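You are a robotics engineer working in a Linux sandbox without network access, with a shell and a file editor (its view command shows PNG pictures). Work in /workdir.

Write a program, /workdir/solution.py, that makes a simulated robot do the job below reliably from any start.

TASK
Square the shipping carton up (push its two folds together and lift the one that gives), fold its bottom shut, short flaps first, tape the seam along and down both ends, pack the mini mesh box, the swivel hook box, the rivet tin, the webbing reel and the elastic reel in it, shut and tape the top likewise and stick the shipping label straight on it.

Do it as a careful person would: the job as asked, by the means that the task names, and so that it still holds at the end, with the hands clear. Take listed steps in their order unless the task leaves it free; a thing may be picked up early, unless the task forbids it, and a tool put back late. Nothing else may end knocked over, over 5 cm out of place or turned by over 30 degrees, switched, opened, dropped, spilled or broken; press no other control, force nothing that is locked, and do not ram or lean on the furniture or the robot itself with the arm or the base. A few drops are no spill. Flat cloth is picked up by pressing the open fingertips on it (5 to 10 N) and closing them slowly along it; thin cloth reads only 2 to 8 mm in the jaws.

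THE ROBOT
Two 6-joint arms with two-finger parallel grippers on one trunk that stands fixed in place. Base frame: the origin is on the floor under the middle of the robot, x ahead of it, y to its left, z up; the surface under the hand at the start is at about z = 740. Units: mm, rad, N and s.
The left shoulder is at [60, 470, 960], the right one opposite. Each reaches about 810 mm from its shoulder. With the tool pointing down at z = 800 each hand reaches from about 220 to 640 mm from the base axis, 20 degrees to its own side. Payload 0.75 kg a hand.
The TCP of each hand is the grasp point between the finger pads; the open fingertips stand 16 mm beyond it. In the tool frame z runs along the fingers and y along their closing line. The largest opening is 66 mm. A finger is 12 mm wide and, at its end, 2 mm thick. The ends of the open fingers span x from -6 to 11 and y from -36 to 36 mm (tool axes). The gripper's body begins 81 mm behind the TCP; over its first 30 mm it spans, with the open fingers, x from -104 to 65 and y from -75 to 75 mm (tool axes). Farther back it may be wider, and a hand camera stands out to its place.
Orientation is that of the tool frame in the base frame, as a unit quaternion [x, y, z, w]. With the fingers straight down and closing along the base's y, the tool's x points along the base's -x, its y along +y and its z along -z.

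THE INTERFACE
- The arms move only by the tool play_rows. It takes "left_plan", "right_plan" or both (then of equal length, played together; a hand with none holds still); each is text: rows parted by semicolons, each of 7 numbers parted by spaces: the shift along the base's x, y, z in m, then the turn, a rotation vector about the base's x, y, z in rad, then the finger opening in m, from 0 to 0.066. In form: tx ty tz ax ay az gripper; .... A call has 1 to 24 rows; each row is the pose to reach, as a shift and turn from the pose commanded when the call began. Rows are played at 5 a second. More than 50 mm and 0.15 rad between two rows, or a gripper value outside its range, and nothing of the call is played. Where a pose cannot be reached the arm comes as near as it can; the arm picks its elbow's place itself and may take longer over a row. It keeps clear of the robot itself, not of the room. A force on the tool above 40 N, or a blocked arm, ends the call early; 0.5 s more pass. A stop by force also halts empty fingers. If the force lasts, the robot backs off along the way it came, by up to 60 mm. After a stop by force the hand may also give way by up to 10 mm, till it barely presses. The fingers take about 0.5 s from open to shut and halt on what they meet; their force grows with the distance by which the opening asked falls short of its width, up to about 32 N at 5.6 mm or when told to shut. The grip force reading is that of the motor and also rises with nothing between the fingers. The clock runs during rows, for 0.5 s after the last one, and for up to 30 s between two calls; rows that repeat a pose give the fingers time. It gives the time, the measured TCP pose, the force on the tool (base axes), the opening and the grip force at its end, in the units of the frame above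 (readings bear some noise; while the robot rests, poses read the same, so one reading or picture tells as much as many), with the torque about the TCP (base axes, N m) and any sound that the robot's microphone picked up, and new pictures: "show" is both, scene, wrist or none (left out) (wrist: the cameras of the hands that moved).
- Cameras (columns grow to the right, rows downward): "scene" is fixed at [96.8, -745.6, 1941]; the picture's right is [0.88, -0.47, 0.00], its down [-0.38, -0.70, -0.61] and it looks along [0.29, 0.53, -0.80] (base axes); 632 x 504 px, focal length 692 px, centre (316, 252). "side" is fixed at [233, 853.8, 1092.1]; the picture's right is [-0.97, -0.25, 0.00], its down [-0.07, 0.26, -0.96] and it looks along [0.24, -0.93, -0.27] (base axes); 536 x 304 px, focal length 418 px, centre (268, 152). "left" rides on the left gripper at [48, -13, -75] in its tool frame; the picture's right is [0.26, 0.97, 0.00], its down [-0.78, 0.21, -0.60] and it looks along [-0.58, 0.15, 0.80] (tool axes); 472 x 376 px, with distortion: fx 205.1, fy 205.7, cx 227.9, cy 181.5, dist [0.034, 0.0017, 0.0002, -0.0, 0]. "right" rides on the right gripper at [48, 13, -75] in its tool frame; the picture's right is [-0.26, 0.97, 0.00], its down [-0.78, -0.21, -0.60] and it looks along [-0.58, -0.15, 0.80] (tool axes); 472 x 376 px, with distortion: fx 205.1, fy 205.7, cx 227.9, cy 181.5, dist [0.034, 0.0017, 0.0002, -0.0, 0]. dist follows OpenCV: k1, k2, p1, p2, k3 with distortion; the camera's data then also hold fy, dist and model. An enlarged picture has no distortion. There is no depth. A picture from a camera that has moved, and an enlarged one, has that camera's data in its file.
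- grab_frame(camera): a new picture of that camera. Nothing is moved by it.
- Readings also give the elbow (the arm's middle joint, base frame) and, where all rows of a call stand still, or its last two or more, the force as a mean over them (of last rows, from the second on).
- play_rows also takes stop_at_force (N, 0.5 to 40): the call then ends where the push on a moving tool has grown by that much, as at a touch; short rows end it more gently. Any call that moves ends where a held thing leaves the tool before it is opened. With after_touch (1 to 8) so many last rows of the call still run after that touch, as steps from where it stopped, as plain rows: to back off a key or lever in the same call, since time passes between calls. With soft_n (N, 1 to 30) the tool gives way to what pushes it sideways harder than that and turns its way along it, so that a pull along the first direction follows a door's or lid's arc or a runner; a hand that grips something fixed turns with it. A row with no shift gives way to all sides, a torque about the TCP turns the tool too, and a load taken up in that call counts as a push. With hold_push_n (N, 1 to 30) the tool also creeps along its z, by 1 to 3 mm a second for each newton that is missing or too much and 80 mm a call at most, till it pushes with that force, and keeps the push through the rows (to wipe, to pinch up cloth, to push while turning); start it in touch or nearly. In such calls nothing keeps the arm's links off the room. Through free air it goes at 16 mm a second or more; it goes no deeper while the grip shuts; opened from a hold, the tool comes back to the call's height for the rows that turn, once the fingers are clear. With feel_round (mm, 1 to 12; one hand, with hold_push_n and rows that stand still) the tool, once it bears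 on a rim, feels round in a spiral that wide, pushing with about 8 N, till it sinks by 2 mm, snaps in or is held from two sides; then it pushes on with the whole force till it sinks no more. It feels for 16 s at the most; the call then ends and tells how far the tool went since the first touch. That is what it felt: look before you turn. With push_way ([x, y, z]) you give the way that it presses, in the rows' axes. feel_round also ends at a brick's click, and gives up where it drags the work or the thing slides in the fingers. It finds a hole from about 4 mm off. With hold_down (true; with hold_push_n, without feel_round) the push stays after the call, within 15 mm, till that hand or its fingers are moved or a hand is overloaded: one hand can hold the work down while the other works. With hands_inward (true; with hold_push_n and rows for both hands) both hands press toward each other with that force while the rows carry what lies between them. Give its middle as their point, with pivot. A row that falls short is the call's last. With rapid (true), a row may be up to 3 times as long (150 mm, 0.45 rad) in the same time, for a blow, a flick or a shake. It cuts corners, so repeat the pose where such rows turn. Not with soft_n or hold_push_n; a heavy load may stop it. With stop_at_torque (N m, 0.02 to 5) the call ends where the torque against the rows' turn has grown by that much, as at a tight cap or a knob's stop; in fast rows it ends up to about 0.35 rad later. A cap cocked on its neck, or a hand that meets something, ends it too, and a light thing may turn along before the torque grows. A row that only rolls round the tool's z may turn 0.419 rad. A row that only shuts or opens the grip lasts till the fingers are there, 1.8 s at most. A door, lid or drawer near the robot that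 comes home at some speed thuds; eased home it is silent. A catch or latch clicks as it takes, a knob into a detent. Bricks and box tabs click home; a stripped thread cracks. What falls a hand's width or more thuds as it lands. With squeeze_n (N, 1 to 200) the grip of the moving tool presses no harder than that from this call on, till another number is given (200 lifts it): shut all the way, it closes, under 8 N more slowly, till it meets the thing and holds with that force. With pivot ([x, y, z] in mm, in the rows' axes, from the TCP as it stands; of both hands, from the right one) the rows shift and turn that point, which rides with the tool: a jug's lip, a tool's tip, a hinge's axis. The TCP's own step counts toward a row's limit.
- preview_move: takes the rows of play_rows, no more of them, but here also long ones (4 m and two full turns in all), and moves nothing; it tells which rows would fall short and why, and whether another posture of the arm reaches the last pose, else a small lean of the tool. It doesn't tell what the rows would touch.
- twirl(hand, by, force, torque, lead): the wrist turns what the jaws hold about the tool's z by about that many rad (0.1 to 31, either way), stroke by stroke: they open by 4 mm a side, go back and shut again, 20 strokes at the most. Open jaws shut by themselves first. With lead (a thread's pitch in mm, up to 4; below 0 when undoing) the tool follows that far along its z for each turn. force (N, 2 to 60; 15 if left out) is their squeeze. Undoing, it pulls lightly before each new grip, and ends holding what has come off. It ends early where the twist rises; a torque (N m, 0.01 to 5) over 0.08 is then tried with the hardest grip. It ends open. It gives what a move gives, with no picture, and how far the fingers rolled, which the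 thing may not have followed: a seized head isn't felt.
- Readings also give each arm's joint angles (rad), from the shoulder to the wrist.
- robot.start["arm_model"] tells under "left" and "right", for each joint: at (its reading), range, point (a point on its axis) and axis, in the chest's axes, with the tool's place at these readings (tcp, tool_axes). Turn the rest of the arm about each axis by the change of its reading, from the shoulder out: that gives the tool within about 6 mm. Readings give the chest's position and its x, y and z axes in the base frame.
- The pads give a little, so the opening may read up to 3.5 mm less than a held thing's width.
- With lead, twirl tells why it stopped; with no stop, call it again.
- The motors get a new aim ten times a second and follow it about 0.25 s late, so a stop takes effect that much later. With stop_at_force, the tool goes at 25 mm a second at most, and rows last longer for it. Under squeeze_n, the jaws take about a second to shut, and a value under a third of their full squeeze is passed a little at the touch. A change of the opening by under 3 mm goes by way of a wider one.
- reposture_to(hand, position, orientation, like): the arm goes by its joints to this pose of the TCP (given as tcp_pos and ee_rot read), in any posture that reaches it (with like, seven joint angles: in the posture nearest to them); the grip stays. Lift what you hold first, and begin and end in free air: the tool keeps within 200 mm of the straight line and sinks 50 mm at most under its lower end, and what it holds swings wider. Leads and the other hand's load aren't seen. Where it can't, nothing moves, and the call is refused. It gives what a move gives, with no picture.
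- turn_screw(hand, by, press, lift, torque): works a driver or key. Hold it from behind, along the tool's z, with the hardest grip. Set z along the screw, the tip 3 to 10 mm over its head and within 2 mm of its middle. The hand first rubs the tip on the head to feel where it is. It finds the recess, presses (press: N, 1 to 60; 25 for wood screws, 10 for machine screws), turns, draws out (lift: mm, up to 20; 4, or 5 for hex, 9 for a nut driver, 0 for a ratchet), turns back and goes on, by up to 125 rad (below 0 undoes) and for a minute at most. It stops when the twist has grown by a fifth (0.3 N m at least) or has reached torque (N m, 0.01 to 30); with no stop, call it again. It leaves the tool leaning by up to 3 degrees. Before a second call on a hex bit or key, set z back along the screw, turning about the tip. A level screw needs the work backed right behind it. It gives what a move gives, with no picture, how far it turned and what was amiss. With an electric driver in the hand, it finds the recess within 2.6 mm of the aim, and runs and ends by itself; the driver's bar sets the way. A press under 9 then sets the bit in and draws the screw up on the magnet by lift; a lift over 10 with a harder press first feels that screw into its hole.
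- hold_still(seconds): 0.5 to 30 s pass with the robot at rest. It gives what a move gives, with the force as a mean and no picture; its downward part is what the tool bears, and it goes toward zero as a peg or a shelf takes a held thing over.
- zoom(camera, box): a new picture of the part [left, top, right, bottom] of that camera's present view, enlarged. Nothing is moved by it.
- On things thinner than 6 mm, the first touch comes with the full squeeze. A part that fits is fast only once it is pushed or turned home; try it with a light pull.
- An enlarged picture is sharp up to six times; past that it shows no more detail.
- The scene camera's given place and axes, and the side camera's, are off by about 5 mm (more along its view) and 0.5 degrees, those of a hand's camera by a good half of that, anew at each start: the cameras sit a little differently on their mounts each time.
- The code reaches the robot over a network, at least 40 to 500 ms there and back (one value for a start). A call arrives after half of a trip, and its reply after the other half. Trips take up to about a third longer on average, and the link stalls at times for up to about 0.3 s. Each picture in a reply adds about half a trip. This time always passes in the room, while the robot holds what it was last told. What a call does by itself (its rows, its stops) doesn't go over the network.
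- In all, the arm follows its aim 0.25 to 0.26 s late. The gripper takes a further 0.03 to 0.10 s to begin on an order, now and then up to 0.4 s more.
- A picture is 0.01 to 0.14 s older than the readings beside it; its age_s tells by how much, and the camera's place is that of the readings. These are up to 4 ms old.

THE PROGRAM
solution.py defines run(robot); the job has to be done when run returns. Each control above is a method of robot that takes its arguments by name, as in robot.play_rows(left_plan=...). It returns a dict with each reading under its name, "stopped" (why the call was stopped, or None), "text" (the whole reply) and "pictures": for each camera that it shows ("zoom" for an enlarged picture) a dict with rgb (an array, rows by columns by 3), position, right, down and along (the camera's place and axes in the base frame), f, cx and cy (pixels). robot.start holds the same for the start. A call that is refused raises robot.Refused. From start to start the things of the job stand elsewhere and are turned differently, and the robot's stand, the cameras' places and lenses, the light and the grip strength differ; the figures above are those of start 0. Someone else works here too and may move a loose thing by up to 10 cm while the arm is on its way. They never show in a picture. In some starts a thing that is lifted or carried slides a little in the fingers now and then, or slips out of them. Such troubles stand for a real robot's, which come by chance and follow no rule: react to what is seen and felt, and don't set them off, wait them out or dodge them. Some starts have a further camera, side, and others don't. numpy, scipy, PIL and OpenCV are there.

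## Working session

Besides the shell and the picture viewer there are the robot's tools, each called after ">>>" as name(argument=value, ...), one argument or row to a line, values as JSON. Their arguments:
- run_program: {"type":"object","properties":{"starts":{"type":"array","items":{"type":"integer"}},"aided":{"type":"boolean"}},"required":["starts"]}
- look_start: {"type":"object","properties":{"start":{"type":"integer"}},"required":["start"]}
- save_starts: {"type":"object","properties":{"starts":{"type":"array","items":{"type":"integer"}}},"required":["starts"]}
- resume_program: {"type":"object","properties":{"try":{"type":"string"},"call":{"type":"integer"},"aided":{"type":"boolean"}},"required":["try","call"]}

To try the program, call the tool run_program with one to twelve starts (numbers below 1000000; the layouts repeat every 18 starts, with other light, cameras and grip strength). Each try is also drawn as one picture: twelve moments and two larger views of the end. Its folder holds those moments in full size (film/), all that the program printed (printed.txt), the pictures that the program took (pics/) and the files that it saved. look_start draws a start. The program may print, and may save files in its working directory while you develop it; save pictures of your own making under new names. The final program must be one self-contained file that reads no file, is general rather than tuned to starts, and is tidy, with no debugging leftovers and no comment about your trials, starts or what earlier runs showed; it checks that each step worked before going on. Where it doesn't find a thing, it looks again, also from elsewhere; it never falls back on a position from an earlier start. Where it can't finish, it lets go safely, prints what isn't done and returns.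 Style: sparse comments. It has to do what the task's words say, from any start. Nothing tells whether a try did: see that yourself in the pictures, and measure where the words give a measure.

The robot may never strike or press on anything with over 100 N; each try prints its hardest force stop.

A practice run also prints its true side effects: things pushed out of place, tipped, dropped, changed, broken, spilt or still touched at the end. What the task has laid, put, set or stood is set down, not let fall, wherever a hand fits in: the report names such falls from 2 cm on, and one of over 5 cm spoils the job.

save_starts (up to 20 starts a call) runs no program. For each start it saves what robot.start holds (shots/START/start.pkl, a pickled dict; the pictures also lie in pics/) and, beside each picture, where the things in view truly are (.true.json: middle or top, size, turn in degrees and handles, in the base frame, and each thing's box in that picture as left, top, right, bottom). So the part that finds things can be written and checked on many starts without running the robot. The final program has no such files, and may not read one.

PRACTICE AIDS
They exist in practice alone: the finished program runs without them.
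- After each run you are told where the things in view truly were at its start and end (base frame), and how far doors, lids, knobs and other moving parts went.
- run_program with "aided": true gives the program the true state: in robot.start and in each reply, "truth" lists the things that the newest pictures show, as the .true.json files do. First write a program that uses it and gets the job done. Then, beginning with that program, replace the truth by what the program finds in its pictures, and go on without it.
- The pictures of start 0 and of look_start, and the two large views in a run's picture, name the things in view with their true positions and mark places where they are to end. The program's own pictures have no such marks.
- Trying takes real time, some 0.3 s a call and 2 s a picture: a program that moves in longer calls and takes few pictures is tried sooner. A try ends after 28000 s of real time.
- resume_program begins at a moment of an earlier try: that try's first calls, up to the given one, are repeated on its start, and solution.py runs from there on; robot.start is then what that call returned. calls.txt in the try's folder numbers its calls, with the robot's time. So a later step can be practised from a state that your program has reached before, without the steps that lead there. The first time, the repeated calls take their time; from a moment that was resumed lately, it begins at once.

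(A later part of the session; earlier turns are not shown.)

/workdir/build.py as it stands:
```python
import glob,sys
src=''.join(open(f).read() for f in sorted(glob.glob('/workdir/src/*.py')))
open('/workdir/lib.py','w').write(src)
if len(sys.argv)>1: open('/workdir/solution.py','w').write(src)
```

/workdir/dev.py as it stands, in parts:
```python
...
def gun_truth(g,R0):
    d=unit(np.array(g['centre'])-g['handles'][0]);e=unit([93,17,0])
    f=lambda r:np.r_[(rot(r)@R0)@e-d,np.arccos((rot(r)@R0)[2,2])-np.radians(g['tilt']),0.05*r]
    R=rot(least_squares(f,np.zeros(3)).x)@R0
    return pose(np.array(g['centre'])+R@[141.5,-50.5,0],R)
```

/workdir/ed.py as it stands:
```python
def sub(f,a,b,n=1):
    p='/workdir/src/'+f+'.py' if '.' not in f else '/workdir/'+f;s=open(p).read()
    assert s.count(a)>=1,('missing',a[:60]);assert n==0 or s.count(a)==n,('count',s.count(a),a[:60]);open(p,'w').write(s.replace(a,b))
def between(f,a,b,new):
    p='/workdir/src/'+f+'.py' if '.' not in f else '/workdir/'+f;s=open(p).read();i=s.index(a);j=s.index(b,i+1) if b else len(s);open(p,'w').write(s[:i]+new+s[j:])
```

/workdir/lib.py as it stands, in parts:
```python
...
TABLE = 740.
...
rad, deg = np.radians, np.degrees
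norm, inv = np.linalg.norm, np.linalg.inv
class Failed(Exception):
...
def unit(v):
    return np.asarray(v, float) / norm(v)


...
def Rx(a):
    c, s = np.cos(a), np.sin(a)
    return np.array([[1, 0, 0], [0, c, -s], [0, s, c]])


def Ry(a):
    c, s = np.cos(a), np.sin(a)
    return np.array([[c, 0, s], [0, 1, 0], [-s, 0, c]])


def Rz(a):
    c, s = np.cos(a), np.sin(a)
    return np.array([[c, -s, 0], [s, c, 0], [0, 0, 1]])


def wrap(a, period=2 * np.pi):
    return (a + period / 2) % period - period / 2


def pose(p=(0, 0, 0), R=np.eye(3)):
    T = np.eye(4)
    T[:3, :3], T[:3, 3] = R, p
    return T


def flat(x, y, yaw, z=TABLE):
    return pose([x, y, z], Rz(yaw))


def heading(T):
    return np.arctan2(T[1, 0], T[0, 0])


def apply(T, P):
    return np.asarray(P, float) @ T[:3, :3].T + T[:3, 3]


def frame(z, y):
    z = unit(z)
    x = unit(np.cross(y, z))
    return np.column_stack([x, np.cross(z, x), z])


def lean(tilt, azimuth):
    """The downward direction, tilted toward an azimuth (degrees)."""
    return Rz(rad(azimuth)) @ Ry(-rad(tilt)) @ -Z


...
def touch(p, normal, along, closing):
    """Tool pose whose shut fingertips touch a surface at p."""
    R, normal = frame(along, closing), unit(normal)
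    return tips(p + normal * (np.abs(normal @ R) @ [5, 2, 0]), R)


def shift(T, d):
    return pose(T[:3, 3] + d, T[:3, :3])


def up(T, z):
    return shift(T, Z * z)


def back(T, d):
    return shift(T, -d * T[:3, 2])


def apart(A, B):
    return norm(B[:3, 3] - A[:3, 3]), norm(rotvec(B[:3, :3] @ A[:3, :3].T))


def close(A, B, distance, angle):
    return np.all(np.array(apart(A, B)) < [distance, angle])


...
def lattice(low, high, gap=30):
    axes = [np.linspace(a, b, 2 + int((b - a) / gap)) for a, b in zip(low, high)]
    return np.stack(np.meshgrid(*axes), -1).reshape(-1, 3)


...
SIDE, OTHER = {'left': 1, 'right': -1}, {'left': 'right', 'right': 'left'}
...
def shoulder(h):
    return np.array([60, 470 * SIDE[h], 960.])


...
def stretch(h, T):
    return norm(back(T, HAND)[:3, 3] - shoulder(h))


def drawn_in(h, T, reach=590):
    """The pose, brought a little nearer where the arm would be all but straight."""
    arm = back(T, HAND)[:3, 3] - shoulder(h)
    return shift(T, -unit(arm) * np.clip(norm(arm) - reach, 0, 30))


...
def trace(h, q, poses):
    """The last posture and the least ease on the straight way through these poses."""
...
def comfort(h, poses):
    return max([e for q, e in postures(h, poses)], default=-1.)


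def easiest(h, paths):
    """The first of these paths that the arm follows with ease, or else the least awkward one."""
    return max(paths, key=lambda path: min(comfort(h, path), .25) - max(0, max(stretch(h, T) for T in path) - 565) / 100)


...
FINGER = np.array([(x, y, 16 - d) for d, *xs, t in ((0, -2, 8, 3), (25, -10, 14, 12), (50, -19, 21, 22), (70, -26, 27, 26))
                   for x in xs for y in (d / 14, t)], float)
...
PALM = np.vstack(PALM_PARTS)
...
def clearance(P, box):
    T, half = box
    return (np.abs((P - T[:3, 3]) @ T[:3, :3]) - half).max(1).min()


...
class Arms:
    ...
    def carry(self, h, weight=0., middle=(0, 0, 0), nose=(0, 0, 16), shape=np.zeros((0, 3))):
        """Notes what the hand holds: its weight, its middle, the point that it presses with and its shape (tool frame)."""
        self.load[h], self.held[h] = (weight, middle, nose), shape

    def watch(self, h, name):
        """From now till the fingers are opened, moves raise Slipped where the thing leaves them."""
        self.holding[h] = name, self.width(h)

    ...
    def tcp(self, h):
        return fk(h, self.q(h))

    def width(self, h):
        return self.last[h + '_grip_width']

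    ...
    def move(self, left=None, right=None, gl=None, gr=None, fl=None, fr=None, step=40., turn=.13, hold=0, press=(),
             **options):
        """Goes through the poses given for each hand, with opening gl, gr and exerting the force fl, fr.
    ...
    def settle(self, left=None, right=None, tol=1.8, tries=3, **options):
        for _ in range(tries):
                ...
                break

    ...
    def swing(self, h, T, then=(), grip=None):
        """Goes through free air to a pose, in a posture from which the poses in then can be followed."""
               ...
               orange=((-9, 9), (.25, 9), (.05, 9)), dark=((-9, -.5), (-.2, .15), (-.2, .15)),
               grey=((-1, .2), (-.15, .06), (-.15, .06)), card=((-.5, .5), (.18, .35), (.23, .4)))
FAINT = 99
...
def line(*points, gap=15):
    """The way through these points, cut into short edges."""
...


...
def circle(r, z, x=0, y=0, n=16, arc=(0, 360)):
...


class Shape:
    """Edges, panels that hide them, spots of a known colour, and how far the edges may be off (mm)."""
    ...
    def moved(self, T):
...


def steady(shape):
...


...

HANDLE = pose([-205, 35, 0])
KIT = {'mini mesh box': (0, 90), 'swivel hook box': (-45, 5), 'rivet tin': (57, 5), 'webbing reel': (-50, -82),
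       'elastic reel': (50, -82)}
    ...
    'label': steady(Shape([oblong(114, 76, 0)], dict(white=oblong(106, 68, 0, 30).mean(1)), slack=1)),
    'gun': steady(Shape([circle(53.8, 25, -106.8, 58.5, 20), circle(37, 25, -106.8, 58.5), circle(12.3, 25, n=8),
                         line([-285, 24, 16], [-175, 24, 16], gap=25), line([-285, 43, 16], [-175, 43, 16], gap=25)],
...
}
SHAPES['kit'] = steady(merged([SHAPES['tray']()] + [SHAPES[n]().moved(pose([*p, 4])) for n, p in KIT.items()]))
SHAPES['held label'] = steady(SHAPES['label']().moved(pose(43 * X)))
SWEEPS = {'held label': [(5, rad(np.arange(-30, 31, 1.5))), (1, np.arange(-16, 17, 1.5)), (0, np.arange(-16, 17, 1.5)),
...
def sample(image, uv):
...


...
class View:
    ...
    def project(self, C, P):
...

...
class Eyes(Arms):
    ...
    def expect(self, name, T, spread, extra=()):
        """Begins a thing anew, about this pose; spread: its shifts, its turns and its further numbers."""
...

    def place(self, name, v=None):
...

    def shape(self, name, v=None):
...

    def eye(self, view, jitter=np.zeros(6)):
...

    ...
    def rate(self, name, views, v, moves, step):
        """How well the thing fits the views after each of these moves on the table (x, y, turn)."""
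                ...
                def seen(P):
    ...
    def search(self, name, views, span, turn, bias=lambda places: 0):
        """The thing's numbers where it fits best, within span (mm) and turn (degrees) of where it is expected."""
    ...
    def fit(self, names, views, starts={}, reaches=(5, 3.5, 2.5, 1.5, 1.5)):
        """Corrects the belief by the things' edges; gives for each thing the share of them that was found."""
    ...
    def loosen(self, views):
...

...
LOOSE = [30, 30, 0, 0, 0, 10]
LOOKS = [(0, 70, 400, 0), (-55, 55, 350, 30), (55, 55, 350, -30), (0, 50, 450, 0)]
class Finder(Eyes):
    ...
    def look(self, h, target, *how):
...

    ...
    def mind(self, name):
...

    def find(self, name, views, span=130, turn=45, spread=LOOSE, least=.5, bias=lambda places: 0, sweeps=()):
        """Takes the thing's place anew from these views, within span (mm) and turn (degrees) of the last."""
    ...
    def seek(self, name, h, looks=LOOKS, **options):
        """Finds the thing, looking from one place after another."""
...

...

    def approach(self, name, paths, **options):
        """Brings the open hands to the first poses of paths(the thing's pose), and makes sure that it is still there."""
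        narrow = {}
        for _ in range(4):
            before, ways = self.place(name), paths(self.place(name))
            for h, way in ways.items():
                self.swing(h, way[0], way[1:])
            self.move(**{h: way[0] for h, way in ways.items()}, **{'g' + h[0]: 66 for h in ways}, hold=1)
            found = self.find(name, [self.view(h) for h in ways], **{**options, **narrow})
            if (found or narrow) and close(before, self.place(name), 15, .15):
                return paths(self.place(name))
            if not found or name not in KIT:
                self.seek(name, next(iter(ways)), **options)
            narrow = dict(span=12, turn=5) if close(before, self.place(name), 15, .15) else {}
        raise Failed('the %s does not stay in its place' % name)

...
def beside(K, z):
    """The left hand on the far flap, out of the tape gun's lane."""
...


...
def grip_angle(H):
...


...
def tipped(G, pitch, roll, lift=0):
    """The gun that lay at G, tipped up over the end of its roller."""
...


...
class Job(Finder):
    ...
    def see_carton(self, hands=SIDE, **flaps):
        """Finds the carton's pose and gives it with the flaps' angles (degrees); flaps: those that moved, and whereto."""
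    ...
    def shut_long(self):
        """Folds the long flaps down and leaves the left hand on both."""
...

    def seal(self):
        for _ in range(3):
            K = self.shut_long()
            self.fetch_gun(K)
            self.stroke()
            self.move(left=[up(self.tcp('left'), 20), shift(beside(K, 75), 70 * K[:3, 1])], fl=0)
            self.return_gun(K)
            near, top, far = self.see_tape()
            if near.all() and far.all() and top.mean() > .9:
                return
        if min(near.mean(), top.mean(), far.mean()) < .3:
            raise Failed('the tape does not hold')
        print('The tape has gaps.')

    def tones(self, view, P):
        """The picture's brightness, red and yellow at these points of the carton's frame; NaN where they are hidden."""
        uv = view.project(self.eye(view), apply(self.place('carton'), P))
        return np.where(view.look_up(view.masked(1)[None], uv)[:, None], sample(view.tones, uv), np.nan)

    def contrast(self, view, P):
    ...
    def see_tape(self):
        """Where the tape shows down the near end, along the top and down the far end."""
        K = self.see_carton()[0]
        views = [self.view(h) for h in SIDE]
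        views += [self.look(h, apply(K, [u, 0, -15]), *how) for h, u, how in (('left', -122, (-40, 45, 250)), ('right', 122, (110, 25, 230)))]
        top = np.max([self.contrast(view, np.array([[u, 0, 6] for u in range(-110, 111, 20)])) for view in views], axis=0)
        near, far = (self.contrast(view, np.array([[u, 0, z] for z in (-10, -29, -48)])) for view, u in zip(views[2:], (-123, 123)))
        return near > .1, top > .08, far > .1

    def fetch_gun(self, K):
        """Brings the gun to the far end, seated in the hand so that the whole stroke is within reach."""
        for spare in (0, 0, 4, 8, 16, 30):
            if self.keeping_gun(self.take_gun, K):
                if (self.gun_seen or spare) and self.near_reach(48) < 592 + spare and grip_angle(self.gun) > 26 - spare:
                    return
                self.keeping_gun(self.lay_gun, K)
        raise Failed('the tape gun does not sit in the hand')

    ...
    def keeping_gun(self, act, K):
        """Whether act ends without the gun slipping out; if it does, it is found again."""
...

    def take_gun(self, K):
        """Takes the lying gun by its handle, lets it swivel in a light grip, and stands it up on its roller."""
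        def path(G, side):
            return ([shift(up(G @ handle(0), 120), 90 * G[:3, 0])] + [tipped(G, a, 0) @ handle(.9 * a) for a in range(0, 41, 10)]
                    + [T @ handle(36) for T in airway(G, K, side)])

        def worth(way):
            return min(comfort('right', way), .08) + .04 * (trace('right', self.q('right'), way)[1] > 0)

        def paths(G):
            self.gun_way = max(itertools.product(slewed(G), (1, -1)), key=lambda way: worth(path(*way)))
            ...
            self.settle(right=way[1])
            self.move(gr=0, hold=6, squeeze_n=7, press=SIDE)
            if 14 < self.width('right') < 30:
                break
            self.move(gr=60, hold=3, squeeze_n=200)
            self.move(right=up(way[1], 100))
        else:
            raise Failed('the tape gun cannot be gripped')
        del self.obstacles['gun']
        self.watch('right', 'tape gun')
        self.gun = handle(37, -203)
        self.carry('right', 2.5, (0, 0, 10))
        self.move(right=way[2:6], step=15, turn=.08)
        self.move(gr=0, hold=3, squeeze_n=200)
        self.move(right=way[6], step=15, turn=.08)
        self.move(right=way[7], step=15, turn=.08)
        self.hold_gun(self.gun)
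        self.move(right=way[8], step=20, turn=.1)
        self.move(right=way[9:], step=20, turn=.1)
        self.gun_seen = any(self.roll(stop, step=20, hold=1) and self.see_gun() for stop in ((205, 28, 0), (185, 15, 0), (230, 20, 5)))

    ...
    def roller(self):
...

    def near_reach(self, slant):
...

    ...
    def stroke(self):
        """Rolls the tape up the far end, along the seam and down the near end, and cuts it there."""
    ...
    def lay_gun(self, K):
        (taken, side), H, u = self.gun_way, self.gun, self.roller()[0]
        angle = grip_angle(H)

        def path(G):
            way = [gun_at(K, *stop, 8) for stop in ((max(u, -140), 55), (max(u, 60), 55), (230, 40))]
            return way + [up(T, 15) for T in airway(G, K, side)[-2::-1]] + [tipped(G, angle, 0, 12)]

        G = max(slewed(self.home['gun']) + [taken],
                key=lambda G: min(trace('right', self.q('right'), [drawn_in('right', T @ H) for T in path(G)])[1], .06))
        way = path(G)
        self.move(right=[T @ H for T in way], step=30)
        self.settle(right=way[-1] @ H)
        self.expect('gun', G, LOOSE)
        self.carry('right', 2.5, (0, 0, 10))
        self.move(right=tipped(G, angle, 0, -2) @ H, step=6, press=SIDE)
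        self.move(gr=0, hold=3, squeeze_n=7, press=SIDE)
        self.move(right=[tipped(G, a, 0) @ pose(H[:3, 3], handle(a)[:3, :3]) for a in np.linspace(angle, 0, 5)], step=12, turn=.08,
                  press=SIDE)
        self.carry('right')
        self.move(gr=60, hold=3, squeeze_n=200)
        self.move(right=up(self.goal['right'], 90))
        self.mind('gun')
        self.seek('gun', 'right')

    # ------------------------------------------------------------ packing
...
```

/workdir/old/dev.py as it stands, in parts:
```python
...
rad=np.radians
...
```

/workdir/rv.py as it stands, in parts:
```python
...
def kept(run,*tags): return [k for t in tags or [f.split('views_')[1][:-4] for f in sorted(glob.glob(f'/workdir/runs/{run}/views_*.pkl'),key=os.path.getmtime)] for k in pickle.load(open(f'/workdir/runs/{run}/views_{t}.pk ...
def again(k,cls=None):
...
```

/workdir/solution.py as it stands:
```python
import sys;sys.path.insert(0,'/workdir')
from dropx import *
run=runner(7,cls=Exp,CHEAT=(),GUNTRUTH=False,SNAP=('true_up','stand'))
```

View /workdir/m.png

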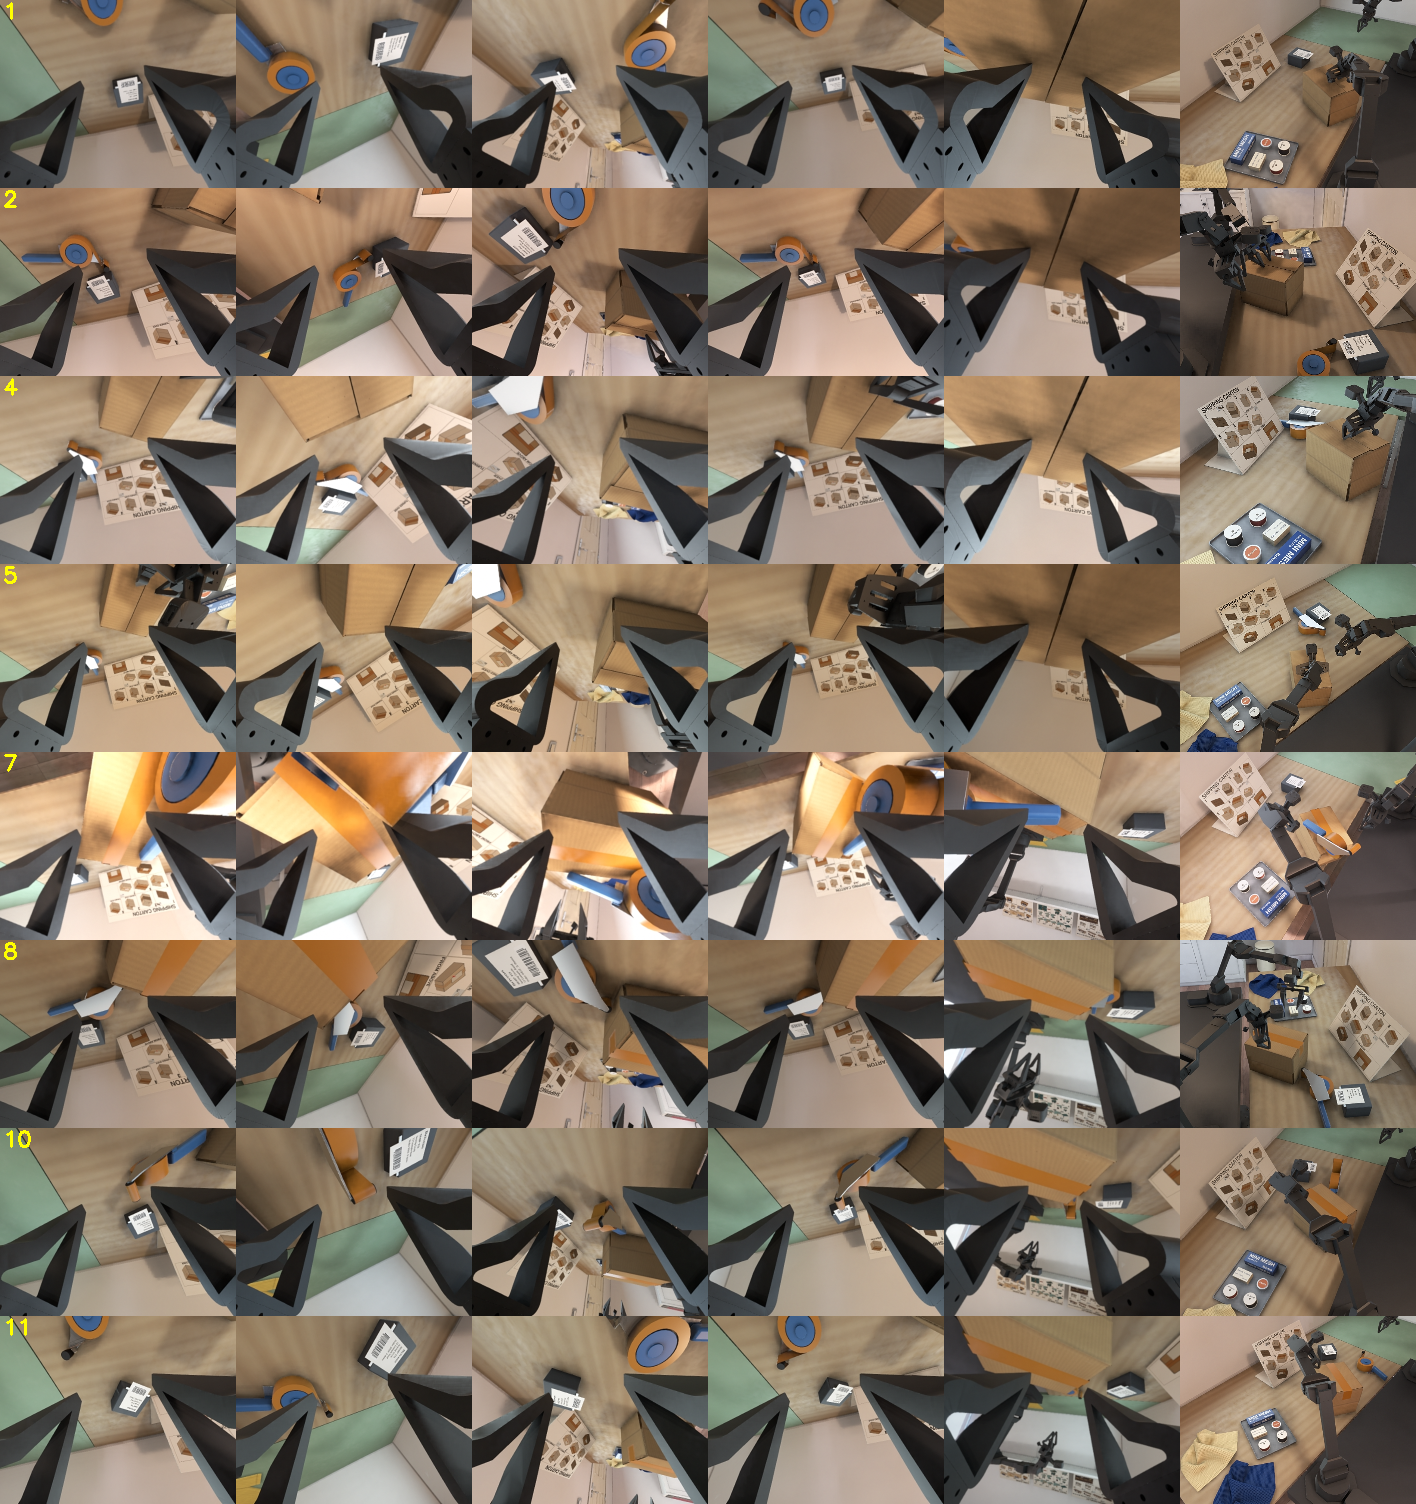

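```bash
cd /workdir; cat > m1.py <<'E'
import re,glob,numpy as np
n=0
for f in sorted(glob.glob('runs/09[3-7]*/trace.txt')):
    last=None;lastH=None;o=[]
    for l in open(f):
        m=re.search(r'in\[([^\]]*)\] t(\S+)',l)
        if m:
            p=np.array(m.group(1).split(),float)
            if last is None: n+=1
            elif np.linalg.norm(p-last)>4: o.append('%s %s d%s'%(*l.split()[:2],p-last))
            last=p
        elif 'pick' in l or 'stow' in l: last=None
        m=re.search(r'H\[([^\]]*)\] a(\S+)',l)
        if m and 'take_gun' in l:
            p=np.r_[np.array(m.group(1).split(),float),float(m.group(2))]
            if lastH is not None and np.abs(p-lastH).max()>6: o.append('%s %s H%s'%(*l.split()[:2],p-lastH))
            lastH=p
        else: lastH=None
    if o: print(f.split('/')[1],*o,sep=' | ')
print(n)
E
python3 m1.py | cut -c1-260 | tail -40; grep SLIP runs/09[3-7]*/log.txt | cut -c6-150
```

```text
093_start26 | 511.5 take_gun:1631 H[ -1.  -9. -10.   0.] | 579.8 take_gun:1631 H[ -4.  -8. -11.   1.] | 650.2 take_gun:1631 H[ -3.  -9. -11.   0.] | 942.1 put:1827 d[3. 1. 8.] | 982.2 put:1827 d[ 2.  7. -1.] | 1025.7 put:1827 d[3. 0. 4.] | 1059.8 put:1827 d[4.
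093_start30 | 719.4 put:1827 d[ 5. -3. -6.] | 757.4 put:1827 d[ 5. -3. -4.] | 797.1 put:1827 d[ 7. -4. -4.] | 827.2 put:1827 d[ 4. -4. -5.] | 859.3 put:1827 d[ 5. -6. -8.]
093_start33 | 446.4 take_gun:1631 H[-2.  0.  7.  3.] | 707.6 put:1827 d[13.  2.  5.] | 745.2 put:1827 d[12.  1. -1.] | 786.9 put:1827 d[13.  2. -1.] | 816.8 put:1827 d[13.  1. -1.] | 853.7 put:1827 d[11.  2. -1.] | 1077.0 take_gun:1631 H[ 2.  1.  7. -1.]
093_start34 | 808.0 put:1827 d[ 0. -3.  5.] | 859.3 put:1827 d[-3. -3.  0.] | 966.8 put:1827 d[-3. -3.  0.] | 1029.2 put:1827 d[-3. -3.  2.]
093_start35 | 744.1 put:1827 d[-3.  0.  5.] | 785.9 put:1827 d[-2.  3. -2.] | 829.7 put:1827 d[-2.  1. 11.] | 906.4 put:1827 d[-4.  2.  0.]
093_start5 | 468.9 take_gun:1628 H[ 0. -1. -2.  8.] | 758.0 put:1827 d[-3.  2.  2.] | 804.1 put:1827 d[-4. -1.  1.] | 845.0 put:1827 d[-4.  3. -1.]
095_start19 | 771.2 put:1845 d[-5.  1.  3.] | 817.0 put:1845 d[-5. -9. -1.] | 858.4 put:1845 d[-7.  0. -2.] | 894.6 put:1845 d[-5. -8. -3.] | 932.4 put:1845 d[ -3. -10.  -2.] | 1165.0 take_gun:1647 H[-8.  3. -3.  0.]
095_start21 | 709.6 put:1845 d[1. 0. 4.] | 884.9 put:1845 d[-3.  3.  3.]
095_start29 | 703.3 put:1845 d[ 7. 13.  3.] | 739.4 put:1845 d[12.  5. -1.] | 787.5 put:1845 d[ 9. 12.  0.] | 819.5 put:1845 d[11.  6. -2.] | 850.9 put:1845 d[11.  3.  0.]
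095_start31 | 603.0 take_gun:1647 H[ 1. 10.  1.  0.]
095_start32 | 457.6 take_gun:1647 H[ -1. -10.   0.   0.] | 718.9 put:1845 d[ 0. 16.  3.] | 754.9 put:1845 d[10. 10.  0.] | 806.6 put:1845 d[-2. 16.  3.] | 836.9 put:1845 d[11. 11.  1.] | 870.5 put:1845 d[9. 7. 1.] | 1080.1 take_gun:1647 H[-1. -9.  1.  0.]
095_start35 | 933.2 put:1845 d[-4.  1.  0.] | 1095.7 put:1845 d[-6.  2. -1.]
095_start36 | 750.7 put:1845 d[6. 1. 2.] | 789.4 put:1845 d[ 5. -2.  0.] | 839.4 put:1845 d[7. 2. 1.] | 871.6 put:1845 d[ 7. -1.  1.] | 904.5 put:1845 d[ 5. -2.  1.]
095_start38 | 488.5 take_gun:1647 H[0. 3. 7. 0.] | 759.7 put:1845 d[1. 4. 3.] | 802.9 put:1845 d[-2.  2.  3.] | 877.3 put:1845 d[-4.  1.  3.]
095_start42 | 802.0 put:1845 d[4. 1. 0.] | 850.1 put:1845 d[ 4.  1. -1.]
095_start46 | 440.3 take_gun:1647 H[ 1. -7.  1. -1.] | 683.5 put:1845 d[ 5.  5. -3.] | 725.1 put:1845 d[ 7.  4. -9.] | 766.0 put:1845 d[6. 5. 0.] | 799.4 put:1845 d[ 6.  4. -3.] | 831.8 put:1845 d[ 5.  4. -1.] | 1038.6 take_gun:1647 H[ 0. -8.  2. -1.]
097_start102 | 723.4 put:1848 d[ 5. -3. -6.] | 761.6 put:1848 d[  4.  -4. -11.] | 803.2 put:1848 d[ 3. -4. -3.] | 836.0 put:1848 d[ 4. -5. -4.] | 872.6 put:1848 d[ 3. -6. -8.]
097_start106 | 469.1 take_gun:1650 H[-3.  5. -7.  2.] | 764.7 put:1848 d[ 0. -3. -5.] | 804.1 put:1848 d[ 1. -2.  5.]
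097_start107 | 718.2 put:1848 d[-2.  0. -7.]
097_start108 | 794.1 put:1848 d[6. 4. 1.] | 841.6 put:1848 d[ 7. -2.  1.] | 898.6 put:1848 d[8. 4. 1.] | 932.5 put:1848 d[9. 0. 1.] | 971.5 put:1848 d[ 7. -3.  1.]
097_start113 | 422.1 take_gun:1647 H[ 1. -2. -2. 10.]
110
093_start34/log.txt:!! SLIP 1280.4 <genexpr>:1632 the tape gun has slipped out of the hand None
095_start19/log.txt:!! SLIP 1320.5 take_label:1969 the label has slipped out of the hand None
095_start31/log.txt:!! SLIP 712.1 lay_gun:1751 the tape gun has slipped out of the hand stopped in row 19 (right hand): the held thing left the t
095_start42/log.txt:!! SLIP 1046.0 take_gun:1641 the tape gun has slipped out of the hand stopped in row 8 (right hand): the held thing left the 
097_start102/log.txt:!! SLIP 434.8 take_gun:1644 the tape gun has slipped out of the hand stopped in row 12 (right hand): the held thing left the
097_start113/log.txt:!! SLIP 432.4 stroke:1708 the tape gun has slipped out of the hand stopped in row 4 (right hand): the held thing left the to
```

```bash
cd /workdir
cat > m1.py <<'E'
import os;os.environ['NOBUILD']='1'
from rv import *
from dev import gun_truth
rows=[]
for s,R0,z in ((8,Rz(rad(94))@Rx(np.pi),-29),(10,Rz(rad(-78))@Rx(-np.pi/2),0),(10,Rz(rad(-78))@Rx(np.pi/2),0)):
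    k=kept('098_start%d'%s,'7')[-1];b,vs=again(k);G=gun_truth(k['T']['blue tape gun'],R0);print(G.round(2))
    ims=[]
    for v in vs:
        if s==8:
            if v.camera in('left','side'): continue
            yy,xx=np.mgrid[-50:130:1.,-310:40:1.];im=sample(v.rgb,v.project(b.eye(v),apply(G,np.stack([xx,yy,0*xx+z],-1)))).copy()
            for x in range(-300,41,50): im[:6,x+310]=255
            for y in range(-50,130,50): im[y+50,:6]=255
        else:
            if v.camera in('left','side'): continue
            C=b.eye(v);c=v.project(C,apply(G,[[-140,40,0]]))[0];M=np.array([[2,0,175-2*c[0]],[0,2,90-2*c[1]]]);im=cv2.warpAffine(v.rgb,M,(350,180))
            for e in np.vstack([circle(54,25,-107,58),circle(54,-25,-107,58),line([-295,33,0],[-174,33,0]),line([0,0,-25],[0,0,25])]):
                a,bb=(v.project(C,apply(G,e))@M[:,:2].T+M[:,2]).astype(int);cv2.line(im,tuple(a),tuple(bb),(0,255,0),1)
        ims.append(im)
    rows.append(np.hstack([ims[i] for i in (0,1,2,4)]))
cv2.imwrite('m.png',np.vstack(rows)[...,::-1])
E
python3 m1.py
```

```text
[[  -0.1    1.     0.   476.9]
 [   1.     0.1    0.1 -112.8]
 [   0.1    0.    -1.   772.9]
 [   0.     0.     0.     1. ]]
[[   0.2    0.1    1.   428.4]
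 [  -0.9   -0.3    0.2 -366.1]
 [   0.3   -0.9   -0.   886.2]
 [   0.     0.     0.     1. ]]
[[   0.2   -0.    -1.   433.9]
 [  -1.     0.    -0.2 -392.5]
 [   0.     1.    -0.   738.5]
 [   0.     0.     0.     1. ]]
```

View /workdir/m.png

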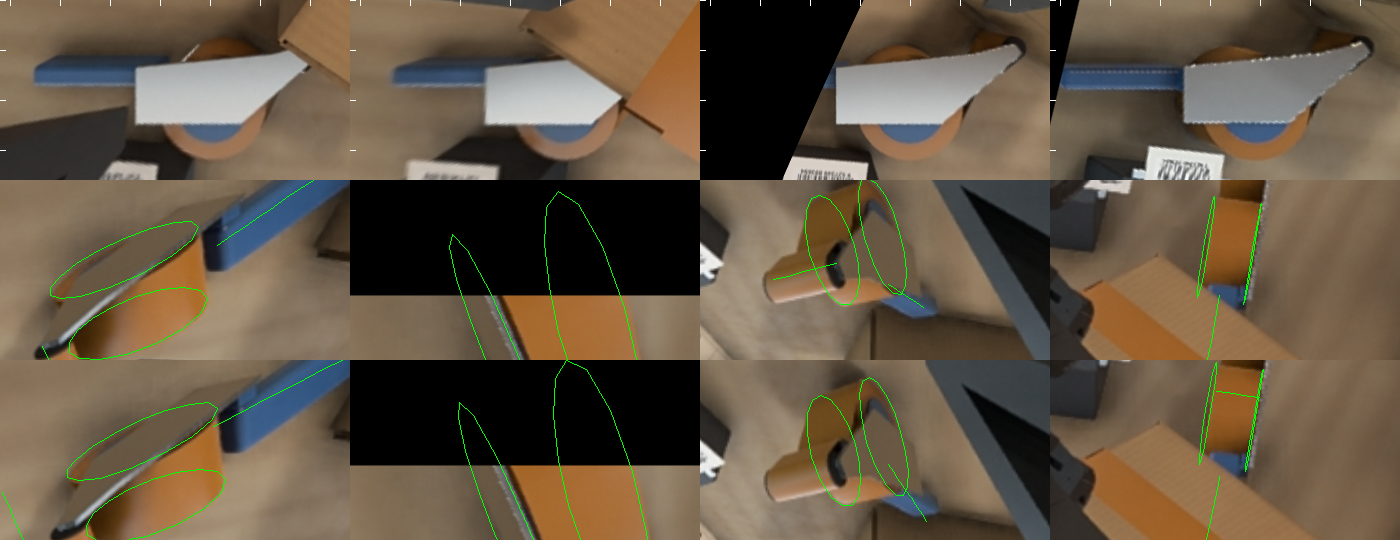

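```bash
cd /workdir; cat > e1.py <<'E'
from ed import *
sub('c_shapes','''HANDLE = pose([-205, 35, 0])
''','''def gun_from(top):
    """The tape gun with this side on top, from its roller."""
    def roll(r, z, n, arc=(0, 360)):
        return circle(r, z, -106.8, 58.5, n, arc)

    if top[2]:
        z = top[2]
        edges = [line([-285, y, 16 * z], [-175, y, 16 * z], gap=25) for y in (24, 43)]
        blue = [[-107, 82, 25 * z]] + [[x, 33, 17 * z] for x in (-200, -240, -280)]
        if z > 0:
            return Shape([roll(53.8, 25, 20), roll(37, 25, 16), circle(12.3, 25, n=8), *edges], slack=[.6, .6, 1, 3, 3],
                         spots=dict(blue=blue + [[-107, 35, 25]], orange=roll(46, 25, 8)[:, 0], dark=[0, 0, 25]))
        plate = [(x, y, -29) for x, y in ((12, 2), (-67, 73), (-174, 73), (-174, 18), (-65, 8), (5, -10))]
        return Shape([line(*plate), roll(53.8, -25, 8, (25, 155)), roll(37, -25, 4, (35, 145)), *edges], slack=[2, 2, 2, 3, 3],
                     spots=dict(blue=blue, orange=roll(46, -25, 4, (35, 170))[:, 0], steel=[[-150, 45, -29], [-60, 35, -29]]))
    middle, y = deg(np.arctan2(top[1], top[0])), 33.5 + 11 * np.sign(top[1])
    edges = [e for z in (1, -1) for e in (roll(53.8, 25 * z, 8, (middle - 70, middle + 70)),
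                                          line([-290, y, 15 * z], [-180, y, 15 * z], gap=20))]
    return Shape(edges + [line([12, 0, -22], [12, 0, 22])], slack=2, spots=dict(
        blue=[[x, y, 0] for x in (-195, -225, -255, -285)], orange=roll(53.8, 0, 5, (middle - 50, middle + 75))[:, 0]))


HANDLE = pose([-205, 35, 0])
# the gun's pose in each way that it can lie, from the point on the table under its roll
LIES = {name: pose(height * Z, R) @ pose([106.8, -58.5, 0]) for name, height, R in (
    ('hub up', 29, np.eye(3)), ('plate up', 29, Rx(np.pi)),
    ('roll down', 54, Ry(rad(-20.7)) @ Rx(-np.pi / 2)), ('roll up', 57.6, Ry(rad(-6.7)) @ Rx(np.pi / 2)))}
''')
between('c_shapes',"    'gun': steady(","}\nSHAPES['kit']","    'gun': steady(gun_from(Z)),\n    **{lie: steady(gun_from(G[2, :3].round(3)).moved(G)) for lie, G in LIES.items()},\n")
sub('c_shapes',"card=((-.5, .5), (.18, .35), (.23, .4)))","card=((-.5, .5), (.18, .35), (.23, .4)),\n               steel=((-1, 9), (-.15, .1), (-.15, .12)))")
sub('e_find','''    def approach(self''','''    def likeliest(self, names, views, p, span):
        """Which of these things fits best on the table within span of p; each is left where it fits best."""
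        def worth(name):
            self.expect(name, flat(*p[:2], 0), LOOSE)
            self.expect(name, self.place(name, self.search(name, views, span, 180)), LOOSE)
            return self.rate(name, views, self.belief[name], np.zeros((1, 3)), 4)[0]

        return max(names, key=worth)

    def approach(self''')
E
python3 e1.py; python3 build.py; cat > m1.py <<'E'
import os,time;os.environ['NOBUILD']='1'
from rv import *
rows=[]
for s in (1,2,4,5,8,10,11):
    k=kept('098_start%d'%s,'7')[-1];b,vs=again(k);vs=[v for v in vs if v.camera=='right']
    for use in ([vs[0]],vs[:3]):
        t=time.time();n=b.likeliest(LIES,use,k['lost'],260)
        print(s,len(use),n,[(b.place(m)[:2,3].round().astype(int).tolist(),round(deg(heading(b.place(m)))),round(b.rate(m,use,b.belief[m],np.zeros((1,3)),4)[0]/len(use),2)) for m in LIES],'%.1fs'%(time.time()-t))
    b.loosen(use);print('   share',b.fit([n],use),k['lost'].round())
    ims=[]
    for v in vs[:3]:
        im=v.rgb.copy()
        for e in v.project(b.eye(v),b.shape(n).edges).round().astype(int): cv2.line(im,tuple(e[0]),tuple(e[1]),(0,255,0),1)
        c=np.clip(v.project(b.eye(v),b.middle(n)[None])[0].astype(int),[110,80],[362,296]);ims.append(im[c[1]-80:c[1]+80,c[0]-110:c[0]+110])
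    rows.append(np.hstack(ims))
rows.append(rows[0]*0);cv2.imwrite('m.png',np.hstack([np.vstack(rows[:4]),np.vstack(rows[4:])])[...,::-1])
E
python3 m1.py
```

```text
1 1 hub up [([404, -352], -102, np.float64(0.33)), ([402, -354], 70, np.float64(0.32)), ([828, -212], -169, np.float64(0.25)), ([835, -210], -168, np.float64(0.28))] 1.4s
1 3 hub up [([402, -352], -88, np.float64(0.42)), ([402, -357], 78, np.float64(0.18)), ([335, -201], 119, np.float64(0.12)), ([315, -215], 126, np.float64(0.12))] 3.5s
   share {'hub up': np.float64(0.9076923076923077)} [ 577. -362.  770.]
2 1 hub up [([488, -442], 73, np.float64(0.91)), ([538, -438], 75, np.float64(0.29)), ([502, -440], 78, np.float64(0.58)), ([512, -437], 76, np.float64(0.6))] 1.4s
2 3 hub up [([488, -442], 73, np.float64(0.85)), ([735, -388], 95, np.float64(0.15)), ([513, -428], 75, np.float64(0.39)), ([518, -458], 72, np.float64(0.44))] 3.6s
   share {'hub up': np.float64(0.9461538461538461)} [ 507. -310.  770.]
4 1 plate up [([646, -263], -151, np.float64(0.2)), ([647, -264], 176, np.float64(0.49)), ([415, -23], -34, np.float64(0.3)), ([398, -95], -29, np.float64(0.33))] 1.2s
4 3 plate up [([641, -264], -4, np.float64(0.14)), ([646, -266], 176, np.float64(0.55)), ([433, 91], -80, np.float64(0.15)), ([400, -96], -31, np.float64(0.13))] 3.8s
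   share {'plate up': np.float64(0.8721804511278195)} [ 542. -119.  770.]
5 1 plate up [([705, -285], 23, np.float64(0.2)), ([710, -285], 178, np.float64(0.39)), ([375, -82], -30, np.float64(0.37)), ([356, -71], -31, np.float64(0.32))] 1.5s
5 3 plate up [([710, -287], -9, np.float64(0.14)), ([710, -287], 178, np.float64(0.42)), ([436, 15], -35, np.float64(0.2)), ([433, 16], -28, np.float64(0.19))] 3.5s
   share {'plate up': np.float64(0.9)} [ 517. -102.  770.]
8 1 plate up [([578, -349], 82, np.float64(0.22)), ([540, -212], 93, np.float64(0.83)), ([463, -200], 112, np.float64(0.37)), ([546, -209], 84, np.float64(0.41))] 1.3s
8 3 plate up [([380, -289], 30, np.float64(0.13)), ([542, -214], 93, np.float64(0.72)), ([467, -221], 113, np.float64(0.25)), ([450, -65], -31, np.float64(0.18))] 3.7s
   share {'plate up': np.float64(0.7866666666666666)} [ 539. -149.  770.]
10 1 roll down [([520, -246], -41, np.float64(0.23)), ([617, -270], -142, np.float64(0.21)), ([414, -286], -77, np.float64(0.93)), ([412, -289], -79, np.float64(0.76))] 1.2s
10 3 roll down [([496, -211], -34, np.float64(0.15)), ([717, -240], -136, np.float64(0.08)), ([414, -286], -78, np.float64(0.64)), ([414, -291], -79, np.float64(0.43))] 3.6s
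   share {'roll down': np.float64(0.7671232876712328)} [ 452. -407.  770.]
11 1 hub up [([401, -426], -23, np.float64(0.52)), ([400, -428], 64, np.float64(0.34)), ([405, -276], 95, np.float64(0.2)), ([826, -219], 15, np.float64(0.18))] 1.3s
11 3 hub up [([401, -426], -23, np.float64(0.5)), ([400, -428], 64, np.float64(0.15)), ([317, -556], -127, np.float64(0.11)), ([418, -424], -5, np.float64(0.1))] 3.7s
   share {'hub up': np.float64(0.9705882352941176)} [ 574. -400.  770.]
```

View /workdir/m.png

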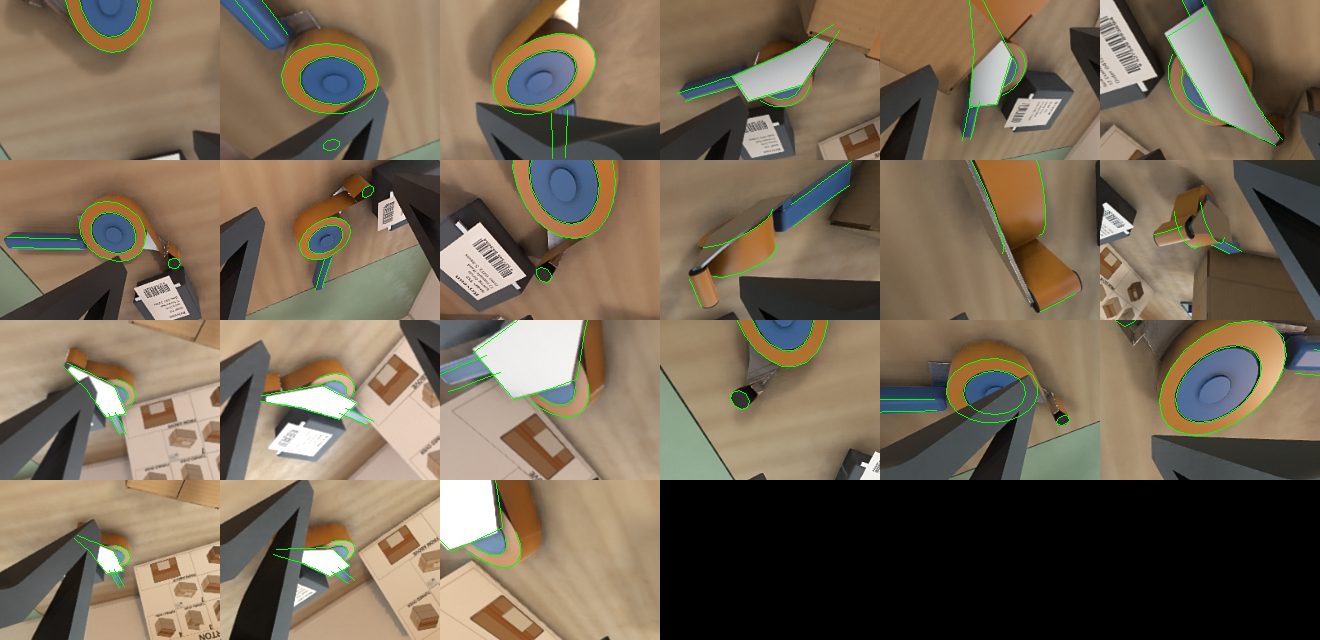

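```bash
cd /workdir; cat > e1.py <<'E'
from ed import *
between('g_tape','    def seal(self):','    def tones','''    def seal(self):
        for _ in range(4):
            K = self.shut_long()
            with contextlib.suppress(Slipped):
                self.fetch_gun(K)
                self.stroke()
            self.move(left=[up(self.tcp('left'), 20), shift(beside(K, 75), 70 * K[:3, 1])], fl=0)
            try:
                self.return_gun(K)
            except Failed as trouble:
                print('Going on, though %s.' % trouble)
            near, top, far = self.see_tape()
            if min(near, far) == 1 and top > .9:
                return
        if min(near, top, far) < .3:
            raise Failed('the tape does not hold')
        print('The tape has gaps.')

''')
sub('g_tape','''        """Where the tape shows down the near end, along the top and down the far end."""
        K = self.see_carton()[0]
''','''        """How much of the tape shows down the near end, along the top and down the far end."""
        K, flaps = self.see_carton(near=90, far=90)
        if min(flaps['near'], flaps['far']) < 68:
            return 0, 0, 0
''')
sub('g_tape','return near > .1, top > .08, far > .1','return np.mean(near > .1), np.mean(top > .08), np.mean(far > .1)')
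between('g_tape','''            if self.keeping_gun(self.take_gun, K):
                if (self''','    def take_gun','''            seen = self.take_gun(K)
            if (seen or spare) and self.near_reach(48) < 592 + spare and grip_angle(self.gun) > 26 - spare:
                return
            self.return_gun(K)
        raise Failed('the tape gun does not sit in the hand')

    def return_gun(self, K):
        """Lays the gun at its home, and fetches it there if it has fallen."""
        with contextlib.suppress(Slipped):
            if 'right' in self.holding:
                self.lay_gun(K)
        for _ in range(7):
            lie = self.seek_gun()
            G, middle = self.place(lie) @ LIES[lie], pose([-140, 50, 0])
            if lie == 'hub up' and close(G @ middle, self.home['gun'] @ middle, 32, .35):
                return self.expect('gun', G, LOOSE)
            with contextlib.suppress(Slipped):
                if abs(G[2, 2]) < .5 or not self.hang_gun(G):
                    self.drag_gun(G)
        raise Failed('the tape gun is not back in its place')

    def seek_gun(self):
        """Finds the gun wherever it has come to lie; gives the way that it lies."""
        T = self.goal['right']
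        self.move(right=up(T, np.clip(870 - T[2, 3], 0, 90)), gr=66, squeeze_n=200)
        p = np.array([T[0, 3] + 70, T[1, 3], 770])
        for target in [p, *sorted(lattice([380, -480, 770], [640, -20, 770], 200)[::2], key=lambda t: norm(t - p))]:
            with contextlib.suppress(Failed):
                views = [self.look('right', target, *LOOKS[0])]
                lie, worth = self.likeliest(LIES, views, target, 260)
                if worth < .8:
                    views = [self.look('right', self.middle(lie), *how) for how in LOOKS[:3]]
                    lie, worth = self.likeliest(LIES, views, self.middle(lie), 80)
                if worth > .35 and self.find(lie, views, 6, 3, least=.6):
                    self.obstacles['gun'] = self.obstacles.pop(lie)
                    return lie
        raise Failed('the tape gun is not to be seen')

    def hang_gun(self, G):
        """Lifts the gun by its handle's end till it hangs, and lays it at home hub up; False where that is out of reach."""
        home, yaw = self.home['gun'], heading(G @ pose(R=Rx(np.pi * (G[2, 2] < 0)) @ Rz(np.pi * (G[2, 2] < 0))))
        others = [box for name, box in self.obstacles.items() if name not in ('gun', 'table')]

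        def path(tilt, side, turn):
            def hand(M, yaw, tilt, z=None):
                p = apply(M, [-245, 33.5, 0])
                return pose([*p[:2], z or p[2]], Rz(yaw) @ frame(lean(tilt, 0), side * Y))

            high = drawn_in('right', hand(G, yaw, tilt, 1040), 545)
            return ([back(hand(G, yaw, tilt), d) for d in (110, 45, 0)] + [high]
                    + [hand(home @ pose(90 * X), yaw + t * turn, 0, 1050) for t in np.linspace(0, 1, 6)]
                    + [hand(tipped(home, a, 0, z), heading(home), a / 3)
                       for a, z in ((90, 20), (90, -5), (75, -5), (55, -4), (35, -3), (15, -2), (0, 2))])

        def worth(way):
            room = min(clearance(apply(T, np.vstack([PALM, FINGER + 25 * Y, -Y * 25 + FINGER * [1, -1, 1]])), box)
                       for T in way[:4] for box in others)
            return min(comfort('right', way), .15, room / 50 + .1, (590 - max(stretch('right', T) for T in way)) / 100)

        turn = wrap(heading(home) - yaw)
        way = max((path(*how) for how in itertools.product((0, 20, -20), (1, -1), (turn, turn - np.copysign(2 * np.pi, turn)))), key=worth)
        if worth(way) < .02:
            return False
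        self.swing('right', way[0], way[1:], 50)
        for T in way[1:3]:
            self.move(right=T, step=15)
            self.settle(right=T)
        self.move(gr=0, hold=6, squeeze_n=8, press=SIDE)
        if 14 < self.width('right') < 36:
            self.watch('right', 'fallen gun')
            self.carry('right', 3.5, (0, 0, 10))
            self.move(right=way[3:11], step=14, turn=.07, hold=5)
            self.settle(right=way[10])
            self.carry('right', 2.5, (0, 0, 10))
            self.move(right=way[11:], step=10, turn=.07, press=SIDE)
            self.carry('right')
        self.move(gr=50, hold=3, squeeze_n=200)
        return True

    def drag_gun(self, G):
        """Draws the gun toward its home by the top of its roll, or tips it over where it stands on edge."""
        middle, home = (apply(M, [-107, 50, 0]) for M in (G, self.home['gun']))
        top = np.r_[middle[:2], 2 * apply(G, [-107, 58.5, 0])[2] - TABLE]
        if abs(G[2, 2]) < .5:
            steps = [side * 80 * G[:3, 2] for side in (-1, 1)]
        else:
            steps = [Rz(rad(a)) @ unit(home - middle) * 130 for a in (0, -20, 20, -40, 40, -70, 70)]
        step = max(steps, key=lambda d: min(55, *(clearance([middle + .6 * d, middle + d], self.obstacles[name])
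                                                  for name in ('carton', 'label', 'platform'))))
        azimuth = deg(np.arctan2(*(top - shoulder('right'))[1::-1]))
        way = easiest('right', [[touch(top + d, Z, lean(tilt, azimuth), Rz(rad(azimuth)) @ Y) for d in (70 * Z, 8 * Z, step)]
                                for tilt in (15, 25, 35, 45, 0)])
        down = dict(fr=-5 * Z, hold_push_n=5, push_way=[0, 0, -1])
        self.swing('right', way[0], way[1:], 20)
        self.move(right=way[1], step=15)
        self.settle(right=way[1])
        self.move(hold=8, **down)
        self.move(right=shift(self.goal['right'], step), step=8, **down)
        self.move(right=up(self.tcp('right'), 40), fr=0)

''')
sub('g_tape',"        del self.obstacles['gun']\n","")
sub('g_tape','self.gun_seen = any(','return any(')
sub('g_tape','''stands it up on its roller."""''','''and stands it up on its roller.
        Gives whether its seat in the hand was seen."""''')
sub('g_tape','and and stands','and stands')
sub('g_tape',"        self.expect('gun', G, LOOSE)\n        self.carry('right', 2.5","        self.carry('right', 2.5")
sub('g_tape','''        self.move(right=up(self.goal['right'], 90))
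        self.mind('gun')
        self.seek('gun', 'right')
''','''        self.move(right=up(self.goal['right'], 90))
''')
between('e_find','    def likeliest','    def approach','''    def likeliest(self, names, views, p, span):
        """Which of these things fits best on the table within span of p, and how well; each is left where it fits best."""
        worth = {}
        for name in names:
            self.expect(name, flat(*p[:2], 0), LOOSE)
            self.expect(name, self.place(name, self.search(name, views, span, 180)), LOOSE)
            worth[name] = self.rate(name, views, self.belief[name], np.zeros((1, 3)), 4)[0] / len(views)
        return max(worth.items(), key=lambda item: item[1])

''')
sub('g_tape',"heading(G @ pose(R=Rx(np.pi * (G[2, 2] < 0)) @ Rz(np.pi * (G[2, 2] < 0))))","np.arctan2(-G[0, 1], G[1, 1])")
E
python3 e1.py; python3 build.py; cat > m1.py <<'E'
import os,time;os.environ['NOBUILD']='1'
from rv import *
for run in sorted(glob.glob('runs/09[57]_*')):
    o=''
    try: ks=[k for k in kept(run[5:],*[t for t in ('7','13') if os.path.exists(run+'/views_%s.pkl'%t)] or ['1']) if k['name']=='gun' and k['at'].startswith('seek') and k['true'][0] is not None]
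    except Exception as e: print(run,e);continue
    for k in ks:
        b,vs=again(k);T=k['true'][0];n,w=b.likeliest(LIES,vs,apply(T,[-130,40,0]),260)
        o+='%s %.2f e%d a%d | '%(n,w,*np.multiply(apart(b.place(n)@LIES[n],T),[1,57]))
    print(run[5:],o)
E
python3 m1.py
```

```text
095_start19 hub up 1.04 e2 a0 | hub up 1.05 e2 a0 | 
095_start21 hub up 1.05 e6 a0 | hub up 1.06 e6 a0 | 
095_start29 hub up 1.05 e5 a0 | hub up 1.05 e4 a0 | 
095_start31 
095_start32 hub up 1.02 e5 a0 | hub up 1.02 e9 a1 | 
095_start35 hub up 1.05 e3 a0 | hub up 1.05 e2 a0 | hub up 1.06 e4 a0 | 
095_start36 hub up 1.02 e1 a0 | hub up 1.02 e1 a1 | 
095_start38 hub up 1.03 e3 a0 | hub up 1.02 e3 a0 | 
095_start40 hub up 1.05 e0 a0 | hub up 1.03 e1 a0 | 
095_start42 hub up 1.08 e4 a0 | hub up 1.07 e3 a1 | hub up 1.04 e3 a0 | 
095_start45 hub up 1.04 e2 a0 | hub up 1.05 e2 a0 | 
095_start46 hub up 1.04 e2 a0 | hub up 1.03 e4 a0 | 
097_start102 hub up 1.04 e66 a22 | hub up 1.04 e4 a0 | 
097_start106 hub up 1.05 e9 a0 | 
097_start107 hub up 1.02 e6 a0 | 
097_start108 hub up 1.03 e2 a0 | 
097_start111 
097_start113 
```

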